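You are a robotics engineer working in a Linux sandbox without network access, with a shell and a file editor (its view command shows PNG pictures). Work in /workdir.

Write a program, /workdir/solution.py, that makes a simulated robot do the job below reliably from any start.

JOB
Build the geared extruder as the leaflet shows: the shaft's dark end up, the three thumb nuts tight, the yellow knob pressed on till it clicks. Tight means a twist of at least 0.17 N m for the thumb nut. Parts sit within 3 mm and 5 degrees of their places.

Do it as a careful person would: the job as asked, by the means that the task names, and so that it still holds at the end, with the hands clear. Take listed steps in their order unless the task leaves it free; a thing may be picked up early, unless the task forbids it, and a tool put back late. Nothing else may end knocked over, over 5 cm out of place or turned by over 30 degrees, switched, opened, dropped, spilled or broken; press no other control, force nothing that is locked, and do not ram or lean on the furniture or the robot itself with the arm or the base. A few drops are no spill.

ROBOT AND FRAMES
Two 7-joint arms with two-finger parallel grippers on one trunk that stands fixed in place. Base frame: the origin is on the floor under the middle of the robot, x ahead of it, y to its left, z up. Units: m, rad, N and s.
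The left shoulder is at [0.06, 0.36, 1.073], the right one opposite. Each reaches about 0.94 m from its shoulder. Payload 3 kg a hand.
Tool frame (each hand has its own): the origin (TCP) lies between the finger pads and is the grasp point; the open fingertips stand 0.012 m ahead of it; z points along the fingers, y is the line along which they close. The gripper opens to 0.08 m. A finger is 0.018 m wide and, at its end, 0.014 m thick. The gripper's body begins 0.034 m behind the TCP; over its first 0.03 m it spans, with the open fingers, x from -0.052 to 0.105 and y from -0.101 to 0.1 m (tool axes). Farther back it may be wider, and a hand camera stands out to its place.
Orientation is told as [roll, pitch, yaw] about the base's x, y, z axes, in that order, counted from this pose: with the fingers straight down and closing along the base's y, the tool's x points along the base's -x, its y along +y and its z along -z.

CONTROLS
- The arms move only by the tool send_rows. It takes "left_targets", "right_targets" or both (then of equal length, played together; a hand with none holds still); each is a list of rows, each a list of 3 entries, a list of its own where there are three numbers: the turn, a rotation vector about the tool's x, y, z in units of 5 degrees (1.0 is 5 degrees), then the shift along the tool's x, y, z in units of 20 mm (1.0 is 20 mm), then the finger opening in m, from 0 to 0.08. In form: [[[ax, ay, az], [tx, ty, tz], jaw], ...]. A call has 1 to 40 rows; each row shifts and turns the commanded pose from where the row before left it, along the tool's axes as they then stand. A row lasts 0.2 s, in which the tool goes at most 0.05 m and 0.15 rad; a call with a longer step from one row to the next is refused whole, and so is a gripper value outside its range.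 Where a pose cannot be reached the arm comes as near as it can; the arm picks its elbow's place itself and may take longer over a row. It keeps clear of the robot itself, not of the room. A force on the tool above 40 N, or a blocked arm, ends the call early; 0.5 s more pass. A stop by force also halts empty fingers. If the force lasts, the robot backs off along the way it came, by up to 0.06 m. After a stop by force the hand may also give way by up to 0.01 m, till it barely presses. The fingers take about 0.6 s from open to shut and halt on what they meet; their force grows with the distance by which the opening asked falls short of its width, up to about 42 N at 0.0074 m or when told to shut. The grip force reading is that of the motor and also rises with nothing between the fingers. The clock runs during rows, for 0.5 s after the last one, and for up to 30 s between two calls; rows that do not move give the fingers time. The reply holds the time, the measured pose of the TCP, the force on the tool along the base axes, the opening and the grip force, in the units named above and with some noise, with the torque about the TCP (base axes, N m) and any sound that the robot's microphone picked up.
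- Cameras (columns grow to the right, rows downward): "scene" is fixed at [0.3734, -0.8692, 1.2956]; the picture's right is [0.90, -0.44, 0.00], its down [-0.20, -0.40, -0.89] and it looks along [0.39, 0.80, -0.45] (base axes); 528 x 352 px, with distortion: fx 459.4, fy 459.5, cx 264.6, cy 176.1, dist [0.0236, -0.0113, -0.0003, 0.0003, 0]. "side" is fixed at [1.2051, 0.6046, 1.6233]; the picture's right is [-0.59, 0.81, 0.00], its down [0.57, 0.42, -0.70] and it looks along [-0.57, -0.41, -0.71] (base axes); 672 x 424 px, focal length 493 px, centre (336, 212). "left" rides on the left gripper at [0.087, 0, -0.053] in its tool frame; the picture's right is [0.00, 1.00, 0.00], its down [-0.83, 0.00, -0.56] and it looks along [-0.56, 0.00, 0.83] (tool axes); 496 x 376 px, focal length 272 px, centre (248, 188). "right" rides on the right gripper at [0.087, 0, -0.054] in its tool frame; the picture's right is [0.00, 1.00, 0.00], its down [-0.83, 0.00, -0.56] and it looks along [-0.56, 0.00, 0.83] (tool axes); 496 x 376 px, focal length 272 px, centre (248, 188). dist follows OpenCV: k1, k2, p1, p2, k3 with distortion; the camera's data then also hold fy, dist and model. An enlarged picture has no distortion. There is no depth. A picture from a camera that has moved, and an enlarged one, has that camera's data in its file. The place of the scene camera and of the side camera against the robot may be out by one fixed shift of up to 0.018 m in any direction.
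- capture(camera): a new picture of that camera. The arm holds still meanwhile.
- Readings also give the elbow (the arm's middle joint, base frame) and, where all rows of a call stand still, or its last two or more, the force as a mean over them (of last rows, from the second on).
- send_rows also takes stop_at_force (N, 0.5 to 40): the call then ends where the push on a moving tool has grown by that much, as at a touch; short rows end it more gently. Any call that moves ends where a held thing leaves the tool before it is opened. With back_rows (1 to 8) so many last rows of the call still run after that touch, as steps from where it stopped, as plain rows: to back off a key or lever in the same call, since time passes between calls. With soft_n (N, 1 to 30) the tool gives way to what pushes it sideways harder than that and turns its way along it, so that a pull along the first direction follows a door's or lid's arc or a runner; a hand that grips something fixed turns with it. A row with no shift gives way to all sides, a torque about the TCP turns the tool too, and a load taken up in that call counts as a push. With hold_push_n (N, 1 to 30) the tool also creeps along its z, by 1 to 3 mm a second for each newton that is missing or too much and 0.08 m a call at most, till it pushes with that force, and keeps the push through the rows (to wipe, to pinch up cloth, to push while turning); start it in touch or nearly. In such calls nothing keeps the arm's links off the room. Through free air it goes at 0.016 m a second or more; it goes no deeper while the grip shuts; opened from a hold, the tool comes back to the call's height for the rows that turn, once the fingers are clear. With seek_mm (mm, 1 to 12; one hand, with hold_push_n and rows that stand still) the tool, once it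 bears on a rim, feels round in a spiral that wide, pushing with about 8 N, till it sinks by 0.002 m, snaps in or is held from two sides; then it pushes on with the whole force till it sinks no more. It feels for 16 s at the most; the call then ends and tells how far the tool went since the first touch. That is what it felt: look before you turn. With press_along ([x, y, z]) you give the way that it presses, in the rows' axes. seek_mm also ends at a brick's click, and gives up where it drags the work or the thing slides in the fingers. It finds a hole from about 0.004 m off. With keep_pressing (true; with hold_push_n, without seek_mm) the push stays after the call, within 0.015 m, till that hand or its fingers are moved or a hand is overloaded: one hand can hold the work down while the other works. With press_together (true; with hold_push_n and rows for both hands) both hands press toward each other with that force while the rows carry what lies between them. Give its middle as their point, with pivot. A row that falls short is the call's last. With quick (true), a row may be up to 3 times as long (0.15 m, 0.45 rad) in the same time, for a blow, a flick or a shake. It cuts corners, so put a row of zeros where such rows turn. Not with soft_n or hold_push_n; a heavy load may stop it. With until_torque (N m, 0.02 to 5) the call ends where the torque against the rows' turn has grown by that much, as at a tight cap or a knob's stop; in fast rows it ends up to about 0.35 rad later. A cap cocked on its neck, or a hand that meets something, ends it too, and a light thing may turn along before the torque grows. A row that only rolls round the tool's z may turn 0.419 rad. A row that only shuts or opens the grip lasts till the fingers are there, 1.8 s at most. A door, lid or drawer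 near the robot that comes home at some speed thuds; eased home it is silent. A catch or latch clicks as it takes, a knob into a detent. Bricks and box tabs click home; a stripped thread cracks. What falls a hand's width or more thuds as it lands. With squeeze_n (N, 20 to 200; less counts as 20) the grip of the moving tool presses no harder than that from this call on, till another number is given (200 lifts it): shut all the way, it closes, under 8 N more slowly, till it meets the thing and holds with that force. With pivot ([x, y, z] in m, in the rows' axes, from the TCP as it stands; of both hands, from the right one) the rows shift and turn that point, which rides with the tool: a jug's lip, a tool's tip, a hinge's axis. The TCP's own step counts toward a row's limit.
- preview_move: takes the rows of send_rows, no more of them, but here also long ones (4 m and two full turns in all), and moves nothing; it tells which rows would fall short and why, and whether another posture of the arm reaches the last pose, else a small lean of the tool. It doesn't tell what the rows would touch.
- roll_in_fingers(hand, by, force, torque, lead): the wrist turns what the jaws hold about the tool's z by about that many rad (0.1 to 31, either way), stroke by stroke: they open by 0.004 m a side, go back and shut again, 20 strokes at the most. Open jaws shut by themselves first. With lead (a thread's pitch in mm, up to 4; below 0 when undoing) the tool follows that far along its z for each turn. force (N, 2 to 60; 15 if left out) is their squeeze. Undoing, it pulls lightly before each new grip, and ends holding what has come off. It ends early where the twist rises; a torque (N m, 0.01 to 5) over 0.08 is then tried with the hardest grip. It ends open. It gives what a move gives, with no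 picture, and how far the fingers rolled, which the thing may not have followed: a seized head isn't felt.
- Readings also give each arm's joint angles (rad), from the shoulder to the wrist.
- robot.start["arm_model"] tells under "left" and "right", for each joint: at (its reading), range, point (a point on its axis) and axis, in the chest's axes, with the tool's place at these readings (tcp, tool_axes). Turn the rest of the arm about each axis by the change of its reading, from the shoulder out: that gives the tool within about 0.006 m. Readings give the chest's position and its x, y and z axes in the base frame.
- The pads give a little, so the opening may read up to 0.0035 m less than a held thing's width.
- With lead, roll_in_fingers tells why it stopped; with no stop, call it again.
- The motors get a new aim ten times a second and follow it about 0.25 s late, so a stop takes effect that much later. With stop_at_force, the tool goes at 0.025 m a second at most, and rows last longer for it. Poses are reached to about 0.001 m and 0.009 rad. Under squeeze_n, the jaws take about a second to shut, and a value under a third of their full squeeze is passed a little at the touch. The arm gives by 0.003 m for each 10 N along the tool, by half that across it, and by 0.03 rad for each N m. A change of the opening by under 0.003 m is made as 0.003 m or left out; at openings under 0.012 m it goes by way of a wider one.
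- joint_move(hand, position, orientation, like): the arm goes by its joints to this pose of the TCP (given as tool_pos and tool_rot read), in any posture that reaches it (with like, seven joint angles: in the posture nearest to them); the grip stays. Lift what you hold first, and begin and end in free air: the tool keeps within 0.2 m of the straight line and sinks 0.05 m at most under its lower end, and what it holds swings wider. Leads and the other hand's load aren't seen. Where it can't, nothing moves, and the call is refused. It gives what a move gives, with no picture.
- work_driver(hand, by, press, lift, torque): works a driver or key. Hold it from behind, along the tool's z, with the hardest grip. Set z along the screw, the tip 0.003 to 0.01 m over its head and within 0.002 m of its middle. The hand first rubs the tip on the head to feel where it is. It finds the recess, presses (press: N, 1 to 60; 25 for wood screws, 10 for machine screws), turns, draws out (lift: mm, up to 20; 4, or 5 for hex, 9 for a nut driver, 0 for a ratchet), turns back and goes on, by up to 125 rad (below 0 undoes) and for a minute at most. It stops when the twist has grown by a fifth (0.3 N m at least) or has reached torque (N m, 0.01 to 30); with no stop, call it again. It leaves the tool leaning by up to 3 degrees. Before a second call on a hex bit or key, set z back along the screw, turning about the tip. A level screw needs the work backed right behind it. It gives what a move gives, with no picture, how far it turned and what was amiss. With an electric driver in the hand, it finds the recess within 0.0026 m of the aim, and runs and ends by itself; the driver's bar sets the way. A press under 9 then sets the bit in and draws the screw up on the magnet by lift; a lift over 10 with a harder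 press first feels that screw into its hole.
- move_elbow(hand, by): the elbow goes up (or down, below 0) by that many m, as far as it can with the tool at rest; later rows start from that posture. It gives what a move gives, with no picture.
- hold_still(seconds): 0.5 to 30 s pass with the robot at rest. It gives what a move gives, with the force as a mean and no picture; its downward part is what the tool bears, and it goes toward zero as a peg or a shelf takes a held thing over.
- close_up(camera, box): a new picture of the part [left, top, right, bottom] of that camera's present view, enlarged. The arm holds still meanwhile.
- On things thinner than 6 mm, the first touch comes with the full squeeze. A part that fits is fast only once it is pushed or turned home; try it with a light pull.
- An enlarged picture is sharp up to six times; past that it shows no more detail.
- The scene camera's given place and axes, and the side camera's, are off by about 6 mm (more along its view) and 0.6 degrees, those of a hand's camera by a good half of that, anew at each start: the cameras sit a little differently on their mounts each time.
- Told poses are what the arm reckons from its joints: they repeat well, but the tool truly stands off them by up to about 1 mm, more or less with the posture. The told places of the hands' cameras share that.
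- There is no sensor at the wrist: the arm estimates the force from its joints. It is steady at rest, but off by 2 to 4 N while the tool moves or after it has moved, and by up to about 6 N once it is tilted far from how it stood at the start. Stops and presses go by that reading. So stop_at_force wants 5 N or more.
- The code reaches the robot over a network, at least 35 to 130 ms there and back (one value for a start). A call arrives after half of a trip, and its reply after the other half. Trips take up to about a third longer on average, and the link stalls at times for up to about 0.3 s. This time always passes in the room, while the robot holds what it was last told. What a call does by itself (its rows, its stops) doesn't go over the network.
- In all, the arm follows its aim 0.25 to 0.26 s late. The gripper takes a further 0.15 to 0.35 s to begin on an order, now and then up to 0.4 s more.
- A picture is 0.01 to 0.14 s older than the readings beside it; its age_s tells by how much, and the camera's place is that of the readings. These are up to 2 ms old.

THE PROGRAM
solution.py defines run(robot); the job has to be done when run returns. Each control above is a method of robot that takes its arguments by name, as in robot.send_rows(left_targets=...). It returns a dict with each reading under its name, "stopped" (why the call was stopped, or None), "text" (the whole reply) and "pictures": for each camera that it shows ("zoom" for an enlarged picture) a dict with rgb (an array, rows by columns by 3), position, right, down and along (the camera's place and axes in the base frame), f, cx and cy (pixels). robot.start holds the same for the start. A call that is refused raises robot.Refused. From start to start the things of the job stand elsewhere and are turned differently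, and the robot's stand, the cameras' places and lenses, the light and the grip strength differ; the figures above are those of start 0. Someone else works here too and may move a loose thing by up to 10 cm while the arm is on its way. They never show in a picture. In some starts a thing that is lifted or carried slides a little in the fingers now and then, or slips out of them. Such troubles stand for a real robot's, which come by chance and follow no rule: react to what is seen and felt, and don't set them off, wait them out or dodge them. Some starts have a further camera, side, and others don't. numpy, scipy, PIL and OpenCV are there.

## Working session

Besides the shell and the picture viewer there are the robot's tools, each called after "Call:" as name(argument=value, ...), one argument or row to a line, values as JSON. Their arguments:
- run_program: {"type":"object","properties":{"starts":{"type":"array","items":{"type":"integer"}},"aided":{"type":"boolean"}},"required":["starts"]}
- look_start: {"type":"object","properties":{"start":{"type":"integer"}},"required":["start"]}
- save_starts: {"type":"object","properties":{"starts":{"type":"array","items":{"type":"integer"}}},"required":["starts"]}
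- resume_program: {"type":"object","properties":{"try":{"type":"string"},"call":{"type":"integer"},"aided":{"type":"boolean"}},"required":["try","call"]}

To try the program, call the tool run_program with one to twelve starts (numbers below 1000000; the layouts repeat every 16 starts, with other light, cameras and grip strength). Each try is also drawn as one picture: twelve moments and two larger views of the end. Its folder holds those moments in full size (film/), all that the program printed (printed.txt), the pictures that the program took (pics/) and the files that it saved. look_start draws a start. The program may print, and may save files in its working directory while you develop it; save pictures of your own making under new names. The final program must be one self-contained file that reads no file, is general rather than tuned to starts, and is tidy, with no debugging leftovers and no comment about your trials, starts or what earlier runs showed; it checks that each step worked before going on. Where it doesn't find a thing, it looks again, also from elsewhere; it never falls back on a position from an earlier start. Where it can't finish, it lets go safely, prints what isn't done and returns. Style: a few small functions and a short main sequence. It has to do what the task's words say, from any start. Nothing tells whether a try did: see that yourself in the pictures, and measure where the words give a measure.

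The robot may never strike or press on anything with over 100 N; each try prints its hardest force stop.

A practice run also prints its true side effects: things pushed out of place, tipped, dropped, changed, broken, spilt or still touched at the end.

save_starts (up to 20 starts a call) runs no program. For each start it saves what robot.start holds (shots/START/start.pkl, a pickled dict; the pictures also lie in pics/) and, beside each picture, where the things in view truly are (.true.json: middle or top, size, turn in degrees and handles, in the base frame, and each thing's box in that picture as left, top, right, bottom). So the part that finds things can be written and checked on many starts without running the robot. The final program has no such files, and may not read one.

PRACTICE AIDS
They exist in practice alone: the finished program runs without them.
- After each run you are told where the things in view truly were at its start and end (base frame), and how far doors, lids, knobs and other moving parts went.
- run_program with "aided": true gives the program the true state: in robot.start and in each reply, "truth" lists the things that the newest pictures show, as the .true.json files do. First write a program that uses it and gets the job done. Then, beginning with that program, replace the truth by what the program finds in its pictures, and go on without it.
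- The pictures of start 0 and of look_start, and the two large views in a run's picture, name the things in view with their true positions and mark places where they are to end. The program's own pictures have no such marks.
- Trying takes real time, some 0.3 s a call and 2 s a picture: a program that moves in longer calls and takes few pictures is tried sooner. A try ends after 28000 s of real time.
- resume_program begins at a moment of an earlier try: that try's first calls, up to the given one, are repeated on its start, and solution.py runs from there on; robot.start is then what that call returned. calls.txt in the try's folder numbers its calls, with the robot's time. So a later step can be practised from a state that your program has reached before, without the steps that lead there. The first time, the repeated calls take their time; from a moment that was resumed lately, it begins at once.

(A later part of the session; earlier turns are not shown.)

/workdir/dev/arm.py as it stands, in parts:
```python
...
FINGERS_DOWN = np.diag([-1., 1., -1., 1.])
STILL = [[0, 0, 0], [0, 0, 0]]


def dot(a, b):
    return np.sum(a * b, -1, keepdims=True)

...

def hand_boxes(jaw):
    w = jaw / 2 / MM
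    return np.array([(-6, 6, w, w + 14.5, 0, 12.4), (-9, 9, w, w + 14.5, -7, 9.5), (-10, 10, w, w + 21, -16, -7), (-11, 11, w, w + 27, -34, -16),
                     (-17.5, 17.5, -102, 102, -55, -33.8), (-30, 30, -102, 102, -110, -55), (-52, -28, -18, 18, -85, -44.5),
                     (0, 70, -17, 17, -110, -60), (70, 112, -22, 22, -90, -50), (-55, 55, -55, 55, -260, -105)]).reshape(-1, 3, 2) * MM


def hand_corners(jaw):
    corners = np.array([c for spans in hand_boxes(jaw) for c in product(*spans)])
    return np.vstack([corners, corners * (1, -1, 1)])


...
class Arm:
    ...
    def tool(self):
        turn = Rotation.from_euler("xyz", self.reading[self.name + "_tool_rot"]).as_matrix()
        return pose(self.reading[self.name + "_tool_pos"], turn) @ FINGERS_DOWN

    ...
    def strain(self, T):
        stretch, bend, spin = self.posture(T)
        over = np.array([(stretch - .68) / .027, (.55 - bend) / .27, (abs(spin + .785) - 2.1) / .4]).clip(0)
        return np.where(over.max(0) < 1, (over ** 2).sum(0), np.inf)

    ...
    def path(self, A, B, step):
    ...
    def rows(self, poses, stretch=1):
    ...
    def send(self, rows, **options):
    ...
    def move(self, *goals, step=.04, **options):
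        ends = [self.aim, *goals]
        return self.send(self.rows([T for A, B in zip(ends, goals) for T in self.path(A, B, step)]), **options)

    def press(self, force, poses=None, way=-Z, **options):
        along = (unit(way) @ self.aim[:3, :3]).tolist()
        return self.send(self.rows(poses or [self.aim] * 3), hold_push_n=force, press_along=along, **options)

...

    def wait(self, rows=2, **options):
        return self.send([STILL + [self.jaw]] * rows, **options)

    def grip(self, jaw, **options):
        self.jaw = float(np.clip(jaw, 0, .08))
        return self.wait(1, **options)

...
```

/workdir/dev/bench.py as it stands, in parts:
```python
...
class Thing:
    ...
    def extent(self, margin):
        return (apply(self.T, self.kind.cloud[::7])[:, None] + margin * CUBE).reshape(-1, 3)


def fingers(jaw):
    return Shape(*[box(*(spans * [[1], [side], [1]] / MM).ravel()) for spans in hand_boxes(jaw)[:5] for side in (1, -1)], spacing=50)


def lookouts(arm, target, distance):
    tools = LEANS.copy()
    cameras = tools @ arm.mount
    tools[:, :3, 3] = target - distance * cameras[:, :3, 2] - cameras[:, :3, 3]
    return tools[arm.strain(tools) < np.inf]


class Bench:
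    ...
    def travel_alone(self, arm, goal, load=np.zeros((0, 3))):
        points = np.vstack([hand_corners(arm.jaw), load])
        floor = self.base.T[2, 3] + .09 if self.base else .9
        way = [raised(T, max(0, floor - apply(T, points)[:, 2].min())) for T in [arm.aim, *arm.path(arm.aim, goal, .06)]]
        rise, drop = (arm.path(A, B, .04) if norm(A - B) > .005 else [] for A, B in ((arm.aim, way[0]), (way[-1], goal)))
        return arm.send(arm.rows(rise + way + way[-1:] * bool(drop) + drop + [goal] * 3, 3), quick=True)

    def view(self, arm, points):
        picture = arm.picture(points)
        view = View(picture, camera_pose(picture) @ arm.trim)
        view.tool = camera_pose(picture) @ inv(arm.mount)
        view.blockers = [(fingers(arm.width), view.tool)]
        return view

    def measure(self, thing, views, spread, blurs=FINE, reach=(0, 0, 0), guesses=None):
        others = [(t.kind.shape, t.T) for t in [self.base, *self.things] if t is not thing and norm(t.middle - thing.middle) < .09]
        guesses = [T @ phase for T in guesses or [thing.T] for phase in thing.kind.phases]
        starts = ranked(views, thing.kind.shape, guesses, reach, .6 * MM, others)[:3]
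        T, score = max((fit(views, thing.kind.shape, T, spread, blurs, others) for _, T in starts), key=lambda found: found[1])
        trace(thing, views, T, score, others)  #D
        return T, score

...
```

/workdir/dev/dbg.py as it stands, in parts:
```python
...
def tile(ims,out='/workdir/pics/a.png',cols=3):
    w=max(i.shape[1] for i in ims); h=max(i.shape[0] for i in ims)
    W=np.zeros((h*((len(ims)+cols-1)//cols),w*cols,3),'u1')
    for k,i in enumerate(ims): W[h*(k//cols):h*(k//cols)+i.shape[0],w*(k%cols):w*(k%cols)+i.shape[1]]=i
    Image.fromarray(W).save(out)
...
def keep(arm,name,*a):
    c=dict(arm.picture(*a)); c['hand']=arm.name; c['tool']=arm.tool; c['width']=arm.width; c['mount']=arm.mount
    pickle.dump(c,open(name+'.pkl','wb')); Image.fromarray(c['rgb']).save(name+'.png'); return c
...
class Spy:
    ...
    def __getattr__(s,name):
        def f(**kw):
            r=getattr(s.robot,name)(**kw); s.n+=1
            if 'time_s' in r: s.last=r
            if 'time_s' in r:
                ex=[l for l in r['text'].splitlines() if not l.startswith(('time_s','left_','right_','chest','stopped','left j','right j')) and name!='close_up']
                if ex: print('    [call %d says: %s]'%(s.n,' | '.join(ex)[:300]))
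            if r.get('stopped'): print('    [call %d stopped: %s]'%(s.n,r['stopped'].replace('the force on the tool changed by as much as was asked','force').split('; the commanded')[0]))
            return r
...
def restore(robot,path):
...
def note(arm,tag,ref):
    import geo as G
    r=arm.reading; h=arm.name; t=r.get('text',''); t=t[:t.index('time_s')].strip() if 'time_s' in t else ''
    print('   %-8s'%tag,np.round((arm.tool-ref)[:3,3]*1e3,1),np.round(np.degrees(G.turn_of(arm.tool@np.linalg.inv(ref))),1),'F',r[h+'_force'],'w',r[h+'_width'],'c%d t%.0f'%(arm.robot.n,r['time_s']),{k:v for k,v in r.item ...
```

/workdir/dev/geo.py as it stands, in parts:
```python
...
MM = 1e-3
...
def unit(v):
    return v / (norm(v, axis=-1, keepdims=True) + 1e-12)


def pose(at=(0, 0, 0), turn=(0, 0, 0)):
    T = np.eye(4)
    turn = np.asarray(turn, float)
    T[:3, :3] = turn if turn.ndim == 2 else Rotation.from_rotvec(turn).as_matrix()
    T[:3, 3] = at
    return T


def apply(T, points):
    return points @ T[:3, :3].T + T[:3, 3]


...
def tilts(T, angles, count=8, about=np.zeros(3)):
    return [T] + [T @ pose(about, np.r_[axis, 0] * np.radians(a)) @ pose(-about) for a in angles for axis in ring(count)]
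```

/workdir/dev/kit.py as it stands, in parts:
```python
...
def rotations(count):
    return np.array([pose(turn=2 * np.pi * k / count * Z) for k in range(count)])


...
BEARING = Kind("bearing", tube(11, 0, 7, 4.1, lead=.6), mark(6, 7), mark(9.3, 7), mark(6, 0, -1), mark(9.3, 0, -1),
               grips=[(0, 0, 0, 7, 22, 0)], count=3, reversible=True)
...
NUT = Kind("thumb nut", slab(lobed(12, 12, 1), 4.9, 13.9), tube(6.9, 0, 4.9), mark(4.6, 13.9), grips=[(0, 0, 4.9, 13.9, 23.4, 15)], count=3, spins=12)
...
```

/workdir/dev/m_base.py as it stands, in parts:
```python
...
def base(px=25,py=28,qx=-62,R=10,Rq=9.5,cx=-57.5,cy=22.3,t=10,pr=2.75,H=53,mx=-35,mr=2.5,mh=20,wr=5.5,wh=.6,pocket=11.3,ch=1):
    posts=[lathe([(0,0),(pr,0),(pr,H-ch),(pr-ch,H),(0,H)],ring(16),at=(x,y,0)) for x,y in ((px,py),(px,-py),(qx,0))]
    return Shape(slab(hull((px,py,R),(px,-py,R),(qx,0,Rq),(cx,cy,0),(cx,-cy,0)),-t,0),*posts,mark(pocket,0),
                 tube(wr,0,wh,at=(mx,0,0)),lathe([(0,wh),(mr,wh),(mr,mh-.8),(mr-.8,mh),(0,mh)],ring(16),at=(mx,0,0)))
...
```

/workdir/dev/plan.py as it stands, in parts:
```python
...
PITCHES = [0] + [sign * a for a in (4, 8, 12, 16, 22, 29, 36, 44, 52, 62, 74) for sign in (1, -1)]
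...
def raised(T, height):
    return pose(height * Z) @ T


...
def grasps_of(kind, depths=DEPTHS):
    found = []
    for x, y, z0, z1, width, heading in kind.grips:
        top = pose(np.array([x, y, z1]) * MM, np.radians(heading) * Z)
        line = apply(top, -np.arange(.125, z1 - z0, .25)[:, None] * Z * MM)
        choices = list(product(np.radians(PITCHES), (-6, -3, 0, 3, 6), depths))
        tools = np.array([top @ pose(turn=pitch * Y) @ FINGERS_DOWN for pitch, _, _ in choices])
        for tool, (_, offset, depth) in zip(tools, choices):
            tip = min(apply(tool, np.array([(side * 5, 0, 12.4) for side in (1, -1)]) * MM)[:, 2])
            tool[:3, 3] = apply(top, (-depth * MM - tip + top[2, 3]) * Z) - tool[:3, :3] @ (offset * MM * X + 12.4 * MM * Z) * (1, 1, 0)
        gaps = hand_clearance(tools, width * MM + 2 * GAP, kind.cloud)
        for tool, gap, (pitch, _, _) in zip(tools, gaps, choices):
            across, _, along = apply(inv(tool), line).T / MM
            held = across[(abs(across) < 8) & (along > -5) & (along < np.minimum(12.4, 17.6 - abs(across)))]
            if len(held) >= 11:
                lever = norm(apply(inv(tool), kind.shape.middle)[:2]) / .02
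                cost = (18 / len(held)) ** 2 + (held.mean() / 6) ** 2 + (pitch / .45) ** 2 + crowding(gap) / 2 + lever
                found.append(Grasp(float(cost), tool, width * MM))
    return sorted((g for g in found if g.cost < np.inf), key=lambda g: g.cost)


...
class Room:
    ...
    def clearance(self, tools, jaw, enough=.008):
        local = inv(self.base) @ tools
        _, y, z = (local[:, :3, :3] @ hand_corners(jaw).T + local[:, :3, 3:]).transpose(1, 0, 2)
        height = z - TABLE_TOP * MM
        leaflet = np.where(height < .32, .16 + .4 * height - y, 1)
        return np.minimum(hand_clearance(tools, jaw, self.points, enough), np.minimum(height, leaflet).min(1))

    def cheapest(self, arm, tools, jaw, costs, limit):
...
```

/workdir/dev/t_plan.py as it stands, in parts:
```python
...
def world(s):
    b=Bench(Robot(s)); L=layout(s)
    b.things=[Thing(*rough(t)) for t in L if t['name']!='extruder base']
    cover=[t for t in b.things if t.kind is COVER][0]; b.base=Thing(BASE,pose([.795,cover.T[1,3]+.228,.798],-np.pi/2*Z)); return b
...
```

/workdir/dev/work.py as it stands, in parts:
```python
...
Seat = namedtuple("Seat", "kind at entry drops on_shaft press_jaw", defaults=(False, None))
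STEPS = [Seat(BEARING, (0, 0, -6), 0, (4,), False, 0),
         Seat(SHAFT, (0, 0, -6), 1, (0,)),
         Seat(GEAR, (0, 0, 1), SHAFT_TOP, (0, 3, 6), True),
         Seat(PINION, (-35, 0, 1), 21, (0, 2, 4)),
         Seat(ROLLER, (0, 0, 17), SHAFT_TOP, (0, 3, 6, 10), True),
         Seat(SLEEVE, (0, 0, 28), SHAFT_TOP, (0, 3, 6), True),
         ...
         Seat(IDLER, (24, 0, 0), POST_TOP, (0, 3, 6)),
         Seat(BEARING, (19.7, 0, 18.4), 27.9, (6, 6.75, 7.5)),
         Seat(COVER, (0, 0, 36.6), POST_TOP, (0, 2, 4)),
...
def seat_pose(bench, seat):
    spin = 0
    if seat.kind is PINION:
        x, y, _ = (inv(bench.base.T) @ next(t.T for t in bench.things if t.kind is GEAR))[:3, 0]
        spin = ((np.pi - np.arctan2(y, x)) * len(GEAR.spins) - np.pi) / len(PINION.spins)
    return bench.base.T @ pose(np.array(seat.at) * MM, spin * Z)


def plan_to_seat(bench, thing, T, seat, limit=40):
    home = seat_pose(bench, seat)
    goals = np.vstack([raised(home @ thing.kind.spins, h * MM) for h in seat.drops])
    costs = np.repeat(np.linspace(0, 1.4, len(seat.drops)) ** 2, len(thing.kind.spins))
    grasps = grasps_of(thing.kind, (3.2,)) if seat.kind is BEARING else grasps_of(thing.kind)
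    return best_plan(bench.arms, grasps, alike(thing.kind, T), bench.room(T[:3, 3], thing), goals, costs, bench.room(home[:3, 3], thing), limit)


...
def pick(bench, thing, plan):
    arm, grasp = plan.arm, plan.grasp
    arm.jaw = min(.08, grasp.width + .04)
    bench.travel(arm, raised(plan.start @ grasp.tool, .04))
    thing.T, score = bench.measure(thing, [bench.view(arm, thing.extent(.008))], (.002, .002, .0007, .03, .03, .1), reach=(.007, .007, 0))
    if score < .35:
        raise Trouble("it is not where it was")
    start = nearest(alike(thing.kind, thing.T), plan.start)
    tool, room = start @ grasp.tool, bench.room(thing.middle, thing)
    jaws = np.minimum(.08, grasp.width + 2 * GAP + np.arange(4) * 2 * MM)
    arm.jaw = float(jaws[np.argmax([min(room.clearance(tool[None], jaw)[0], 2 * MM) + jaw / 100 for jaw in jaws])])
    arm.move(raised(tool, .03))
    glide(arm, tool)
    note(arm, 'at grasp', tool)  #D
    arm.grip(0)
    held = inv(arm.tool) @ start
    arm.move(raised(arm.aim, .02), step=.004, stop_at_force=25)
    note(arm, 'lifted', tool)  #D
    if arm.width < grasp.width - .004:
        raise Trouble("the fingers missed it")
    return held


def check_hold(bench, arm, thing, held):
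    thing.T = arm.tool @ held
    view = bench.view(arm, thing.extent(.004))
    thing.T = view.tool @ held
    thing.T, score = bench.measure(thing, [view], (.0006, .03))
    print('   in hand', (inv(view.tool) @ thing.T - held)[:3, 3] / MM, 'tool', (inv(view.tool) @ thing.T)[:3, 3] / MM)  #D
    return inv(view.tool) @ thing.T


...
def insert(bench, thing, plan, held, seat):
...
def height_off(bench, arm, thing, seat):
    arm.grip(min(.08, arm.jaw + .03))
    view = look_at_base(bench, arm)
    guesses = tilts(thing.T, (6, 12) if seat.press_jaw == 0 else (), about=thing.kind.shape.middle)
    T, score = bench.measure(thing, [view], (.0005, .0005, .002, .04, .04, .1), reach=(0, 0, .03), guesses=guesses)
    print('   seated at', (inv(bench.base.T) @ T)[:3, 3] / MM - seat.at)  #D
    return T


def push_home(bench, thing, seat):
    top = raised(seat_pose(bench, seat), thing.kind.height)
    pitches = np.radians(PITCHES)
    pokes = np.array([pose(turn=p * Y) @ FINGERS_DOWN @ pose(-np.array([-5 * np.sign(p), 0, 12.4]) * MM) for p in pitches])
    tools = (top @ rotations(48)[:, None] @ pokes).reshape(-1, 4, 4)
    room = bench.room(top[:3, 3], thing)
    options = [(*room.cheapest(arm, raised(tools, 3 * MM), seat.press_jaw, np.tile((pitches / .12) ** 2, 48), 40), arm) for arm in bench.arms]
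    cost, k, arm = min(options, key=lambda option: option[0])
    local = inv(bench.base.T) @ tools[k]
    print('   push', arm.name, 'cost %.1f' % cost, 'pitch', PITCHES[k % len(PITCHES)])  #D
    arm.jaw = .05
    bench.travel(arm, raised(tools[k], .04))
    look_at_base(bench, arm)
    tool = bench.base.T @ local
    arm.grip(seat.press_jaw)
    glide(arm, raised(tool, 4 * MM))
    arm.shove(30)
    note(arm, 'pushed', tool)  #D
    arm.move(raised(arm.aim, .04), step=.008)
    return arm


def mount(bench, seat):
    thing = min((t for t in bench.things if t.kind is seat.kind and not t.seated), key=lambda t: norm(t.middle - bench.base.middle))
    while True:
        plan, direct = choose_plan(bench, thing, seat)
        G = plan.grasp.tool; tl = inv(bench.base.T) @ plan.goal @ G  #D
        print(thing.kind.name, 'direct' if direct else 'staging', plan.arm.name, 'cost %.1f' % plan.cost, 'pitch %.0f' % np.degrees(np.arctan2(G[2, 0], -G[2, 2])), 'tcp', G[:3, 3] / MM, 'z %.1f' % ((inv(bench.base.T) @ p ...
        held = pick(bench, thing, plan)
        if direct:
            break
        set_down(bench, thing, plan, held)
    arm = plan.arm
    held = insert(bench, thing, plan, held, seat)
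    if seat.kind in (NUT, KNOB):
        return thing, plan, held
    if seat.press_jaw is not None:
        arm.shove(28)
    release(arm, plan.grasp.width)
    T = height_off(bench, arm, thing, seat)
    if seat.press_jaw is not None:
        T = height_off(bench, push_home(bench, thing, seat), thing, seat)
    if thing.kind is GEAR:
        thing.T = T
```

```bash
cd /workdir; sed -i "s/'left j','right j'/'left j','right j','stops so far'/" dev/dbg.py; sed -i 's/stopped: stopped in row"/stopped: stopped in row\\|stops so far"/' dev/lg
sed -n '/checkpoint 8 /,/checkpoint 9 /p' runs/014_start8/log.txt | tail -9 | cut -c1-170; echo; for r in 019_start8 019_start10; do dev/lg $r | sed -n '1,/checkpoint 1 /p' | grep -v "lifted\|in hand\|touch\|wait"; done;  dev/lg 019_start7 | sed -n '/ push /,/checkpoint 1 /p'; dev/lg 019_start10 "checkpoint 8 " | grep "slid\|feel\|seated\|lean"
python3 -c "
import sys; sys.path.insert(0,'/workdir/dev')
from dbg import *
import glob
g=lambda r,n: np.array(Image.open(glob.glob('runs/019_start%d/f%03d*'%(r,n))[0]))
tile([g(7,13),g(7,14),g(7,16),g(7,62),g(7,69),g(8,48)],cols=3)
"
```

```text
   in hand [-0.52 -0.   -0.2 ] tool [-7.07  0.22 14.87]
    f050_base score 0.81 moved [0.85 0.03 0.15] turned [0.1 0.  0.2] at [ 796.9 -114.8  798. ] tilt 0.1
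   entered [-0.22 -0.42  0.86] [ 0.16 -0.11 -0.2 ] [-0.6, -0.2, 3.1]
   lowered [-0.22 -0.42  0.76] [ 0.16 -0.11 -0.2 ] [-0.5, -0.1, 3.1] base z 26.7 call 182 t 382.5
   sought [ 1.38  0.28 -2.14] [ 0.19  0.22 -0.17] [-5.3, 1.0, 7.1] base z 23.8 call 183 t 399.5
      
    f051_bearing score 0.24 moved [ 0.09 -0.16  0.25] turned [ 1.6  0.5 -0.6] at [ 797.3 -134.7  816.6] tilt 1.8
   seated at [19.87  0.08 18.65]
== checkpoint 9 call 186 t 403

== checkpoint 0 call 22 t 34
bearing direct right cost 4.8 pitch 0 tcp [ 0. 0. 16.2] z -2.0 closing -90 call 22
 f011_bearing score 0.61 moved [ 0.34 0.67 -0.37] tilt 0.6
 f012_bearing score 0.63 moved [-0.48 0.56 0.44] tilt 1.0
 slid [-0.3 0.1 0.5] [-0.2 -0.2 0.1] F [-0.9, 0.3, 2.0] w 0.0204 c33 t58 
 shove [ 0.3 0.7 -1.6] [-0. -0.3 -0. ] F [0.0, 1.7, 29.0] w 0.0204 c35 t61 
 eased [ 0.2 0.5 -1.6] [-0.1 -0.1 0.1] F [-0.2, 2.2, 4.4] w 0.0204 c37 t63 
 f015_bearing score 0.71 moved [ 0.05 -0.34 3.14] tilt 4.3
 seated at [0.34 0.05 3.14]
 push right cost 0.4 pitch 0
 shove [-0.4 0.2 -4.8] [ 0.3 -0.7 -0. ] F [-1.1, -0.1, 31.1] w 0.0 c47 t78 
 eased [-0.3 0.2 -4.8] [ 0.1 -0.2 -0. ] F [0.0, 1.2, 6.2] w 0.0 c49 t80 
 pushed [ 0.4 0.4 -0.2] [ 0.1 -0.1 -0.1] F [0.0, 1.2, 6.2] w 0.0 c49 t80 
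 f018_bearing score 0.96 moved [-0. -0.4 -1.66] tilt 5.8
 seated at [ 0.4 -0. -1.66]
== checkpoint 1 call 52 t 83
== checkpoint 0 call 22 t 33
 costs [6.0, 5.0, 2.4]
bearing direct right cost 6.0 pitch -16 tcp [-0.53 0. 17.1 ] z -2.0 closing -150 call 22
 f011_bearing score 0.63 moved [ 1.5 0.02 -0.24] tilt 0.5
 f012_bearing score 0.74 moved [0.06 0.51 0.45] tilt 0.4
 slid [-0.1 -0.2 1.2] [ 0.2 -0. 0.2] F [0.0, 1.2, 3.3] w 0.0204 c33 t58 
 feel [0.6 0.2 0.1] [ 0.3 -0.2 0.1] F [-1.1, 2.0, 9.5] w 0.0204 c34 t59 
 shove [-0.2 0. -0.5] [ 0.1 -0.9 0. ] F [0.3, 1.6, 28.8] w 0.0204 c36 t63 
 eased [-0.3 -0.1 -0.5] [-0.3 -0. 0. ] F [-1.8, 2.1, 6.8] w 0.0204 c38 t65 
 f015_bearing score 0.66 moved [ 0.38 -0.01 4.3 ] tilt 5.0
 seated at [-0.24 0.23 4.3 ]
 push right cost 1.6 pitch -4
 shove [-0.3 -0.1 -4.5] [ 0.1 -0.9 -0.1] F [-1.7, 1.3, 30.1] w 0.0 c48 t81 
 eased [-0.4 -0.2 -4.4] [ 0. -0.3 -0. ] F [-1.6, 1.5, 4.8] w 0.0 c50 t83 
 pushed [0.6 0.1 1.3] [ 0.1 -0.3 0. ] F [-1.6, 1.5, 4.8] w 0.0 c50 t83 
 f018_bearing score 0.73 moved [0.27 0.25 0.07] tilt 5.1
 seated at [-0.25 0.27 0.07]
== checkpoint 1 call 53 t 86
 push right cost 1.5 pitch -4
 touch [0. 0. 0.] [ 0. -0. 0.] F [1.6, 1.6, 4.9] w 0.0 c49 t83 
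 shove [-0.2 -1.1 -4. ] [ 0.2 -0.9 -0.1] F [-1.6, 1.1, 30.1] w 0.0 c50 t85 
 wait [-0.2 -1.1 -4. ] [ 0.2 -0.9 -0.1] F [-1.7, 0.9, 30.2] w 0.0 c51 t86 
 eased [-0.2 -1.1 -4. ] [ 0. -0.2 -0.1] F [1.0, 0.0, 6.7] w 0.0 c52 t87 
 pushed [-1.9 -2. 0.5] [ 0. -0.1 -0.1] F [1.0, 0.0, 6.7] w 0.0 c52 t87 
 f018_bearing score 0.78 moved [0.35 0.4 0.24] tilt 4.2
 seated at [-0.39 0.36 0.24]
== checkpoint 1 call 55 t 90
 slid [ 0.1 -0.1 1.4] [-0.1 -0.3 0. ] F [-1.8, 0.0, 4.7] w 0.0204 c179 t335 
 feel [0.3 0.3 0.7] [-0. -0.2 0. ] F [-4.8, -1.5, 9.8] w 0.0204 c180 t336 
 feel [0.5 0.2 0.6] [0.1 0.3 0.1] F [-4.0, -0.2, 5.9] w 0.0204 c181 t337 
 feel [0.2 0.4 0.6] [-0.2 -0.1 -0.4] F [-0.4, -0.3, 4.0] w 0.0204 c182 t339 
 feel [-0.1 -1. 0.8] [ 0.2 -0.2 0.2] F [-2.0, 3.4, 7.5] w 0.0204 c183 t340 
 feel [ 0.6 -0.2 0.5] [-0.2 -0.1 0.2] F [-4.2, -0.3, 5.4] w 0.0204 c184 t341 
 feel [-0.1 1.3 0.3] [ 0.2 0.1 -0.4] F [1.2, 0.5, 3.6] w 0.0204 c185 t343 
 seated at [-0.29 0.19 7.76]
 slid [ 0.6 -0.5 0.2] [-0.2 -0. -0.2] F [-2.2, 2.8, 1.9] w 0.017 c199 t367 
 seated at [ 0.16 0.67 -0.03]
 shaft lean [-0.14 -0.11 -0. ]
 slid [ 0.9 -0.1 10.7] [-0. 0. -0.1] F [1.1, -0.6, 0.1] w 0.0204 c214 t395 
 feel [ 0.9 -0.3 -0.2] [-0.1 -0.3 0.1] F [1.6, -0.7, 9.7] w 0.0204 c215 t396 
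 feel [ 0.4 0.2 -0.2] [-0.2 -0.2 0.1] F [0.7, 0.0, 5.5] w 0.0204 c216 t398 
 feel [-1.1 0.2 -0.5] [0.1 0.1 0.1] F [-0.6, 0.2, 5.2] w 0.0204 c217 t399 
 feel [ 0.9 -1. -0.9] [0.1 0.1 0.1] F [-0.2, -0.7, 5.5] w 0.0204 c218 t400 
 feel [ 1.7 1.3 -1.6] [0.1 0.1 0.1] F [1.0, -0.5, 6.3] w 0.0204 c219 t402 
 feel [-1.7 1.7 -1.8] [ 0.1 0.1 -0. ] F [1.5, -0.5, 5.1] w 0.0204 c220 t403 
 feel [-1.8 -1.6 -2.1] [ 0.1 0.2 -0. ] F [0.5, 0.4, 7.1] w 0.0204 c221 t404 
TROUBLE it does not slide on
```

View /workdir/pics/a.png

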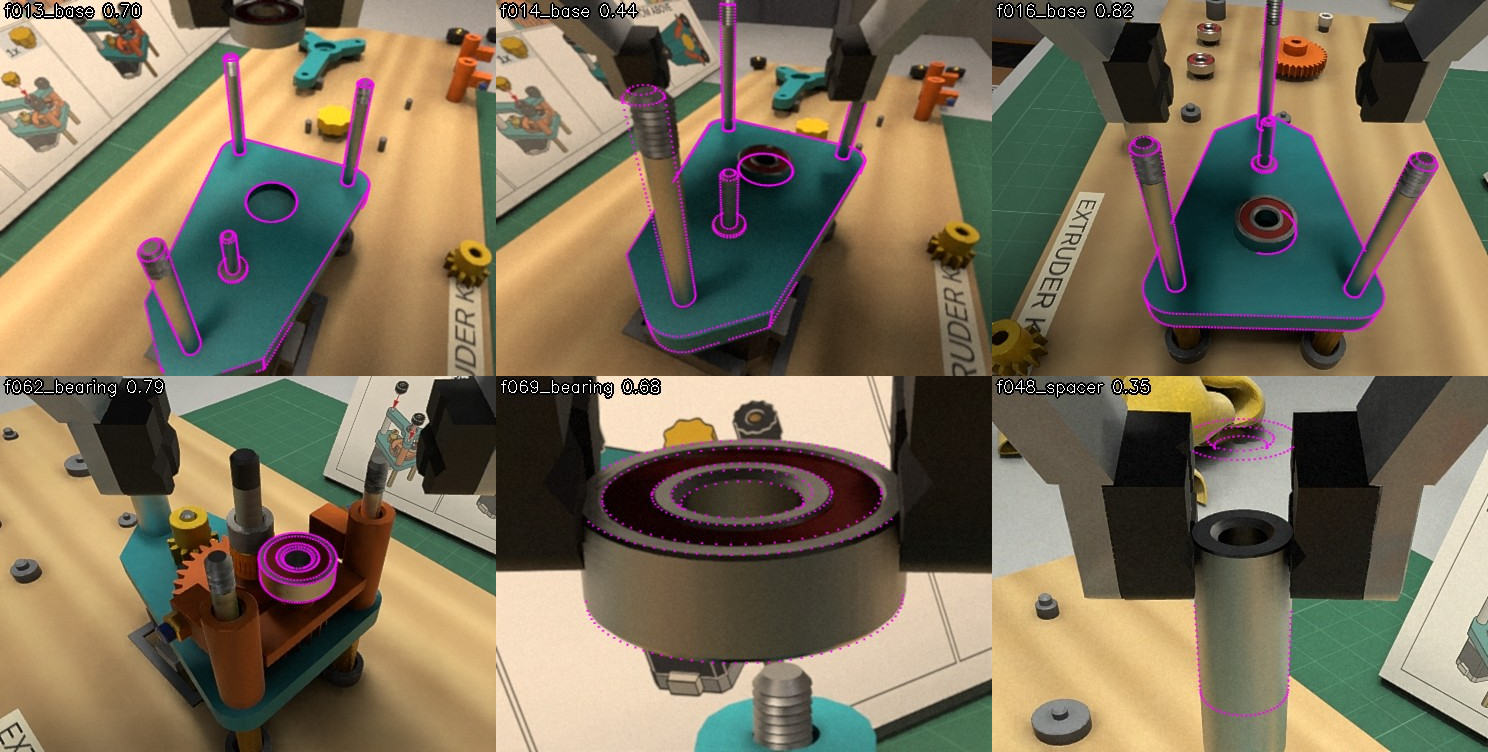

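```bash
cd /workdir; cat > solution.py <<'E'
import sys,time; sys.path.insert(0,'/workdir/dev')
from dbg import *
from work import *
np.set_printoptions(precision=2,suppress=True,linewidth=150)
def run(robot):
    sys.stdout=open('log.txt','w',buffering=1)
    robot,b=restore(robot,'/workdir/runs/019_start10/ck_0.pkl')
    arm=b.arms[1]; arm.jaw=0; tool=arm.tool; L=b.arms[0]
    th=[t for t in b.things if t.kind is BEARING][0]; th.T=raised(seat_pose(b,STEPS[0]),.004); th.seated=True
    tl=lookouts(L,th.middle,.3); cam=tl@L.mount; k=np.argmax(cam[:,:3,2]@unit(np.array([.45,-1,-.25]))); print(cam[k,:3,2])
    b.travel_alone(L,tl[k])
    def shot(n):
        keep(arm,'own%d'%n,th.extent(.012)); keep(L,'side%d'%n,np.vstack([th.extent(.012),b.base.extent(.002)[apply(inv(b.base.T),b.base.extent(.002))[:,2]>0]]))
    note(arm,'start',tool); shot(0)
    out=unit((tool[:3,3]-arm.shoulder)*(1,1,0)); way=-Z-.2*out
    for k in range(12):
        arm.aim=tool; st=arm.send(arm.rows([pose(way*MM*1.6)@tool]*2)); note(arm,'k%d'%k,tool); print(arm.reading['right_wrist_torque'])
        if k==4: shot(1)
        if arm.reading['right_force'][2]>33: break
    shot(2)
E
```

```text
(no output)
```

Call:
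resume_program(
  try="019_start10",
  call=33,
)

```text
start 10: the program ran to its end; ended at 74 s after 19 calls; force stops 0; side effects: extruder base is still touched; extruder bearing low is still touched; picture: runs/020_start10/film.png
truly, at the start (base frame, m): sealed bearing middle [0.745, 0.075, 0.758], turned -90.0 degrees; sealed bearing middle [0.745, 0.135, 0.758], turned -90.0 degrees; sealed bearing middle [0.745, 0.195, 0.758], turned -90.0 degrees; drive shaft middle [0.745, 0.255, 0.78], turned -90.0 degrees; large gear middle [0.695, -0.046, 0.757], turned 84.0 degrees; pinion middle [0.8, 0.142, 0.758], turned 72.0 degrees; brass drive roller middle [0.706, 0.258, 0.754], turned -112.0 degrees; nylon sleeve middle [0.855, 0.245, 0.759], turned -90.0 degrees; idler bridge middle [0.692, -0.164, 0.767], turned -8.0 degrees; long spacer middle [0.774, -0.243, 0.767], turned 71.0 degrees; bearing cover middle [0.835, -0.274, 0.763], turned -90.0 degrees; thumb nut middle [0.793, -0.437, 0.747], turned -127.0 degrees; thumb nut middle [0.866, -0.413, 0.749], turned -102.0 degrees; thumb nut middle [0.725, -0.356, 0.756], turned 118.0 degrees; feed knob middle [0.77, -0.302, 0.757], turned -93.0 degrees
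truly, at the end (base frame, m): sealed bearing middle [0.794, -0.065, 0.8], turned -74.0 degrees; sealed bearing middle [0.745, 0.135, 0.758], turned -90.0 degrees; sealed bearing middle [0.745, 0.195, 0.758], turned -90.0 degrees; drive shaft middle [0.745, 0.255, 0.78], turned -90.0 degrees; large gear middle [0.695, -0.046, 0.757], turned 84.0 degrees; pinion middle [0.8, 0.142, 0.758], turned 72.0 degrees; brass drive roller middle [0.706, 0.258, 0.754], turned -112.0 degrees; nylon sleeve middle [0.855, 0.245, 0.759], turned -90.0 degrees; idler bridge middle [0.692, -0.164, 0.767], turned -8.0 degrees; long spacer middle [0.774, -0.243, 0.767], turned 71.0 degrees; bearing cover middle [0.835, -0.274, 0.763], turned -90.0 degrees; thumb nut middle [0.793, -0.437, 0.747], turned -127.0 degrees; thumb nut middle [0.866, -0.414, 0.749], turned -102.0 degrees; thumb nut middle [0.725, -0.356, 0.756], turned 118.0 degrees; feed knob middle [0.77, -0.302, 0.757], turned -93.0 degrees; extruder base middle [0.794, -0.046, 0.8], turned -90.0 degrees
```

```bash
cd /workdir; cut -c1-190 runs/020_start10/log.txt;  python3 -c "
import sys; sys.path.insert(0,'/workdir/dev')
from dbg import *
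import glob
tile([np.array(Image.open(f))[::-1,::-1] for f in sorted(glob.glob('runs/020_start10/own*.png'))+sorted(glob.glob('runs/020_start10/side*.png'))],cols=3)
"
```

```text
[ 0.41 -0.7  -0.59]
   start    [0. 0. 0.] [-0. -0.  0.] F [0.0, 1.2, 3.3] w 0.0204 c23 t58 
   k0       [ 0.   0.1 -0.8] [ 0.1 -0.1  0.1] F [0.9, 2.4, 3.7] w 0.0204 c26 t62 
[-0.25, -0.19, -0.04]
   k1       [ 0.   0.1 -0.8] [ 0.1 -0.1  0.1] F [0.3, 2.0, 5.4] w 0.0204 c27 t64 
[-0.22, -0.2, -0.05]
   k2       [-0.1  0.1 -0.8] [ 0.1 -0.2  0.1] F [0.4, 0.7, 8.3] w 0.0204 c28 t64 
[-0.25, -0.16, -0.04]
   k3       [-0.1  0.1 -0.9] [ 0.1 -0.4 -0. ] F [-0.9, 0.1, 11.3] w 0.0204 c29 t66 
[-0.25, -0.14, -0.03]
   k4       [-0.1  0.1 -0.9] [ 0.2 -0.5 -0. ] F [0.9, 1.5, 12.3] w 0.0204 c30 t66 
[-0.23, -0.19, -0.05]
   k5       [-0.1  0.1 -0.9] [ 0.2 -0.5 -0. ] F [-0.4, 1.0, 15.1] w 0.0204 c33 t68 
[-0.25, -0.17, -0.04]
   k6       [-0.1  0.2 -1.2] [ 0.1 -0.7  0. ] F [-1.8, 0.4, 18.6] w 0.0204 c34 t69 
[-0.34, -0.15, -0.09]
   k7       [-0.1  0.2 -1.2] [-0.  -0.7  0. ] F [-2.9, -0.4, 20.8] w 0.0204 c35 t70 
[-0.39, -0.11, -0.08]
   k8       [-0.1  0.2 -1.3] [-0.  -0.7  0. ] F [-1.1, 1.0, 22.9] w 0.0204 c36 t71 
[-0.4, -0.12, -0.1]
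   k9       [-0.1  0.2 -1.3] [ 0.  -0.8  0. ] F [-2.0, 0.8, 24.4] w 0.0204 c37 t72 
[-0.4, -0.08, -0.09]
   k10      [-0.1  0.2 -1.3] [ 0.  -0.8  0. ] F [-3.5, 0.0, 27.6] w 0.0204 c38 t73 
[-0.42, -0.06, -0.09]
   k11      [-0.1  0.2 -1.3] [ 0.1 -0.9  0. ] F [-1.5, 1.3, 28.4] w 0.0204 c39 t74 
[-0.4, -0.01, -0.08]
```

View /workdir/pics/a.png

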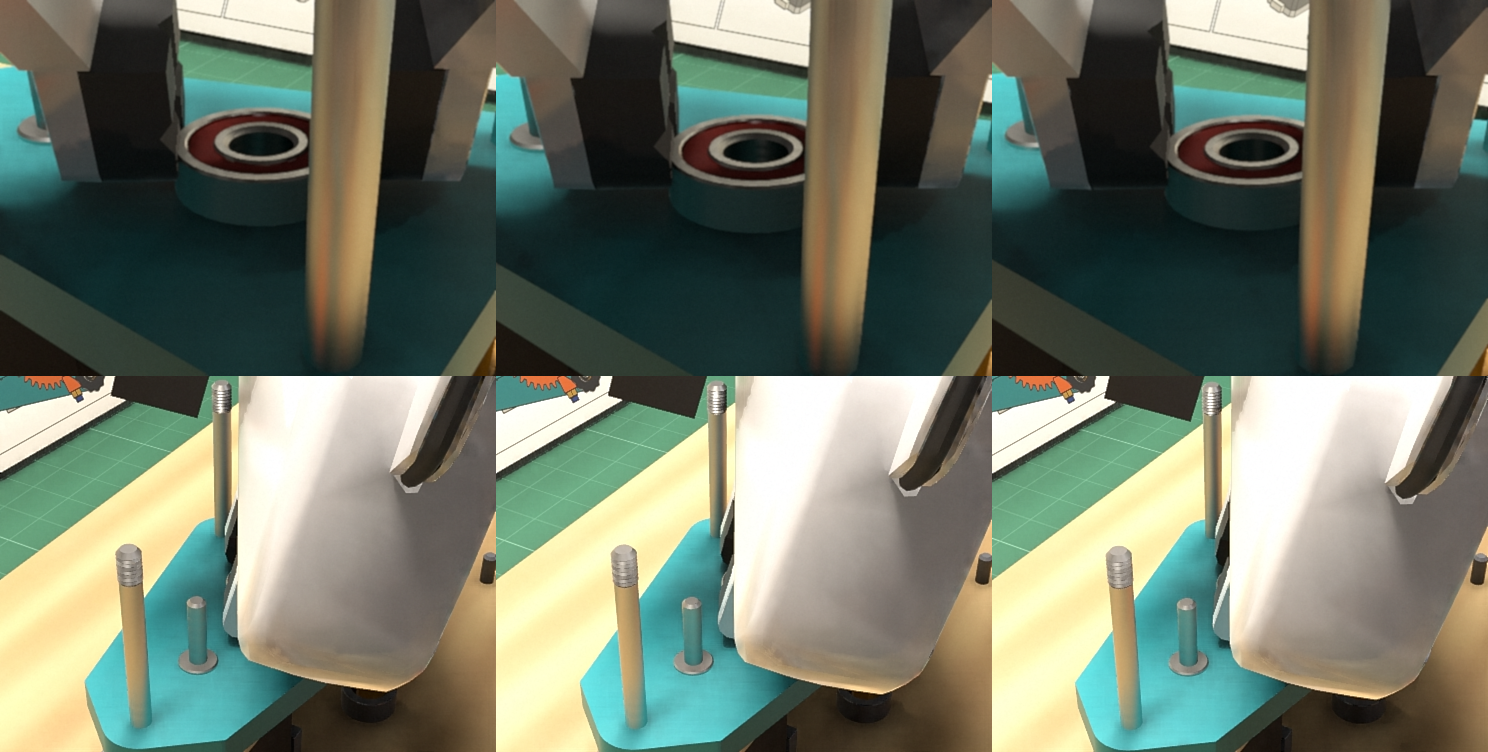

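```bash
cd /workdir; python3 - <<'E'
p='/workdir/dev/arm.py'; s=open(p).read()
i=s.index("def hand_boxes"); j=s.index("def hand_corners")
s=s[:i]+'''def hand_boxes(jaw):
    w = jaw / 2 / MM
    finger = [(-x, x, w, w + y, z0, z1) for x, y, z0, z1 in FINGER]
    return np.array(finger + BODY).reshape(-1, 3, 2) * MM


'''+s[j:]
s=s.replace("STILL = [[0, 0, 0], [0, 0, 0]]\n","""STILL = [[0, 0, 0], [0, 0, 0]]
FINGER = [(9, 14.2, -6.5, 12.4), (9.5, 17.5, -12, -6.5), (10, 21.5, -18, -12), (11, 27, -34, -18)]
BODY = [(-17.5, 17.5, -102, 102, -55, -33.8), (-30, 30, -102, 102, -110, -55), (-52, -28, -18, 18, -85, -44.5),
        (0, 70, -17, 17, -110, -60), (70, 112, -22, 22, -90, -50), (-55, 55, -55, 55, -260, -105)]
""")
i=s.index("    def press(self"); j=s.index("    def wait(self")
s=s[:i]+'''    def press(self, force, poses=None):
        down = (-self.aim[2, :3]).tolist()
        return self.send(self.rows(poses or [self.aim] * 3), hold_push_n=force, press_along=down)

    def shove(self, force, depth=.045):
        way = -Z - .15 * unit((self.aim[:3, 3] - self.shoulder) * (1, 1, 0))
        poses = [pose(way * d) @ self.aim for d in np.arange(2 * MM, depth, 2 * MM)]
        return self.send(self.rows(poses), stop_at_force=force)

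'''+s[j:]
open(p,'w').write(s)
p='/workdir/dev/bench.py'; s=open(p).read()
s=s.replace("hand_boxes(jaw)[:5]","hand_boxes(jaw)[:len(FINGER) + 1]")
open(p,'w').write(s)
p='/workdir/dev/plan.py'; s=open(p).read()
s=s.replace("(side * 5, 0, 12.4)","(side * 9, 0, 12.4)").replace("(along < np.minimum(12.4, 17.6 - abs(across)))","(along < 12.4)").replace("(-6, -3, 0, 3, 6)","(-7.5, -5, -2.5, 0, 2.5, 5, 7.5)").replace("(abs(across) < 8)","(abs(across) < 8.5)")
s=s.replace("(held.mean() / 6) ** 2","(held.mean() / 7) ** 2")
open(p,'w').write(s)
p='/workdir/dev/work.py'; s=open(p).read()
s=s.replace("Seat(BEARING, (19.7, 0, 18.4), 27.9, (6, 6.75, 7.5))","Seat(BEARING, (19.7, 0, 18.4), 27.9, (7.5,), False, .01)")
s=s.replace("grasps_of(thing.kind, (3.2,))","grasps_of(thing.kind, (3.3, 3.8))")
s=s.replace("""    arm.grip(min(.08, arm.jaw + .03))
""","""    arm.move(raised(arm.aim, max(0, bench.base.T[2, 3] + .088 - arm.aim[2, 3])))
    arm.jaw = min(.08, arm.jaw + .03)
    arm.wait(3)
""")
s=s.replace("guesses = tilts(thing.T, (6, 12) if seat.press_jaw == 0 else (), about=thing.kind.shape.middle)","guesses = tilts(thing.T, (14,) if seat.press_jaw == 0 else (), about=thing.kind.shape.middle)")
s=s.replace("""    if seat.press_jaw is not None:
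        arm.shove(28)
""","")
s=s.replace("arm.shove(30)","arm.shove(28)")
s=s.replace("""    thing.T, score = bench.measure(thing, [view], (.0006, .03))""","""    thing.T, score = bench.measure(thing, [view], (.0006, .03), reach=(0, 0, .016))""")
s=s.replace("""thing.extent(.004))
    thing.T = view.tool""","""thing.extent(.008))
    thing.T = view.tool""")
s=s.replace("def mount(bench",'''def swept(axis, tool, angles):
    return [axis @ pose(turn=a * Z) @ inv(axis) @ tool for a in angles]


def widest_stroke(bench, thing, seat, arms):
    home, step = pose(seat_pose(bench, seat)[:3, 3], thing.T[:3, :3]), 2 * np.pi / 36
    room, best = bench.room(thing.middle, thing), (-np.inf,)
    for grasp, arm in product(grasps_of(NUT, (10,))[:50], arms):
        tools = home @ rotations(36) @ grasp.tool
        free = arm.strain(tools) < .8
        if free.any():
            free[free] = room.clearance(tools[free], grasp.width + 6 * MM) > 2 * MM
        for first in range(0, 36, 3):
            span = (np.argmin(np.r_[np.roll(free, -first), False]) - 1) // 3 * 3
            best = max(best, (min(span, 21) - grasp.cost, arm, tools[(first + span) % 36], span * step, grasp), key=lambda b: b[0])
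    return best[1:]


def mount(bench''')
open(p,'w').write(s)
E
cat > /tmp/t.py <<'E'
import sys; sys.path.insert(0,'/workdir/dev')
from t_plan import *
for s in (7,8,10,9,0):
    b=world(s); print('layout',s,b.base.T[:3,3]/MM)
    for seat in STEPS:
        thing=min((t for t in b.things if t.kind is seat.kind and not t.seated), key=lambda t: norm(t.middle - b.base.middle))
        thing.T=seat_pose(b,seat); thing.seated=True; t0=time.time()
        if seat.kind is NUT:
            arm,tool,span,g=widest_stroke(b,thing,seat,b.arms); G=g.tool
            print(' nut',seat.at,arm.name,np.degrees(span),'pitch %.0f'%np.degrees(np.arctan2(G[2,0],-G[2,2])),'cost %.1f'%g.cost,'%.1fs'%(time.time()-t0))
        if seat.press_jaw is not None:
            top = raised(seat_pose(b, seat), thing.kind.height); pitches = np.radians(PITCHES)
            pokes = np.array([pose(turn=p * Y) @ FINGERS_DOWN @ pose(-np.array([-5 * np.sign(p), 0, 12.4]) * MM) for p in pitches])
            tools = (top @ rotations(48)[:, None] @ pokes).reshape(-1, 4, 4); room = b.room(top[:3, 3], thing)
            for arm in b.arms:
                c,k=room.cheapest(arm, raised(tools, 3 * MM), seat.press_jaw, np.tile((pitches / .12) ** 2, 48), 40)
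                if k is not None: tl=inv(b.base.T)@tools[k]; print(' push',seat.at,arm.name,'%.1f'%c,PITCHES[k%len(PITCHES)],'closing %.0f'%np.degrees(np.arctan2(tl[1,1],tl[0,1])),'gap at home %.1f'%(room.clearance(tools[k][None],seat.press_jaw)[0]/MM))
E
python3 /tmp/t.py
```

```text
layout 7 [795. -15. 798.]
 push (0, 0, -6) left 6.8 -16 closing -165 gap at home -0.0
 push (0, 0, -6) right 4.2 -12 closing -158 gap at home 0.2
 push (19.7, 0, 18.4) left 31.5 -36 closing 90 gap at home 1.1
 push (19.7, 0, 18.4) right 30.1 -36 closing -90 gap at home -0.4
 push (0, 0, 39.6) left 4.1 -12 closing 158 gap at home 0.2
 push (0, 0, 39.6) right 2.5 -8 closing -150 gap at home 0.5
 nut (24, 28, 45.6) right 90.0 pitch -22 cost 1.8 0.1s
 nut (24, -28, 45.6) right 239.99999999999997 pitch 0 cost 0.8 0.1s
 nut (-62, 0, 45.6) left 119.99999999999999 pitch -8 cost 0.9 0.1s
layout 8 [ 795. -115.  798.]
 push (0, 0, -6) right 0.4 0 closing -90 gap at home 1.0
 push (19.7, 0, 18.4) right 2.3 4 closing -45 gap at home 0.8
 push (0, 0, 39.6) left 19.6 -29 closing 142 gap at home -0.4
 push (0, 0, 39.6) right 0.7 0 closing -22 gap at home 1.0
 nut (24, 28, 45.6) right 119.99999999999999 pitch -4 cost 0.8 0.1s
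 nut (24, -28, 45.6) right 270.0 pitch 0 cost 0.8 0.1s
 nut (-62, 0, 45.6) right 150.0 pitch -12 cost 1.1 0.1s
layout 10 [795. -65. 798.]
 push (0, 0, -6) left 12.0 -22 closing 120 gap at home -0.3
 push (0, 0, -6) right 1.2 0 closing -90 gap at home 1.0
 push (19.7, 0, 18.4) right 2.5 -4 closing 135 gap at home 0.8
 push (0, 0, 39.6) left 11.4 -22 closing 158 gap at home -0.3
 push (0, 0, 39.6) right 1.2 -4 closing -165 gap at home 0.7
 nut (24, 28, 45.6) right 119.99999999999999 pitch -12 cost 1.1 0.1s
 nut (24, -28, 45.6) right 239.99999999999997 pitch 0 cost 0.8 0.1s
 nut (-62, 0, 45.6) left 90.0 pitch -12 cost 1.1 0.1s
layout 9 [795. -15. 798.]
 push (0, 0, -6) left 6.8 -16 closing -165 gap at home -0.0
 push (0, 0, -6) right 4.2 -12 closing -158 gap at home 0.2
 push (19.7, 0, 18.4) left 31.5 -36 closing 90 gap at home 1.1
 push (19.7, 0, 18.4) right 30.1 -36 closing -90 gap at home -0.4
 push (0, 0, 39.6) left 4.1 -12 closing 158 gap at home 0.2
 push (0, 0, 39.6) right 2.5 -8 closing -150 gap at home 0.5
 nut (24, 28, 45.6) right 90.0 pitch -22 cost 1.8 0.1s
 nut (24, -28, 45.6) right 239.99999999999997 pitch 0 cost 0.8 0.1s
 nut (-62, 0, 45.6) left 119.99999999999999 pitch -8 cost 0.9 0.1s
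layout 0 [795. -15. 798.]
 push (0, 0, -6) left 6.8 -16 closing -165 gap at home -0.0
 push (0, 0, -6) right 4.2 -12 closing -158 gap at home 0.2
 push (19.7, 0, 18.4) left 31.5 -36 closing 90 gap at home 1.1
 push (19.7, 0, 18.4) right 30.1 -36 closing -90 gap at home -0.4
 push (0, 0, 39.6) left 4.1 -12 closing 158 gap at home 0.2
 push (0, 0, 39.6) right 2.5 -8 closing -150 gap at home 0.5
 nut (24, 28, 45.6) right 90.0 pitch -22 cost 1.8 0.1s
 nut (24, -28, 45.6) right 239.99999999999997 pitch 0 cost 0.8 0.1s
 nut (-62, 0, 45.6) left 119.99999999999999 pitch -8 cost 0.9 0.1s
```

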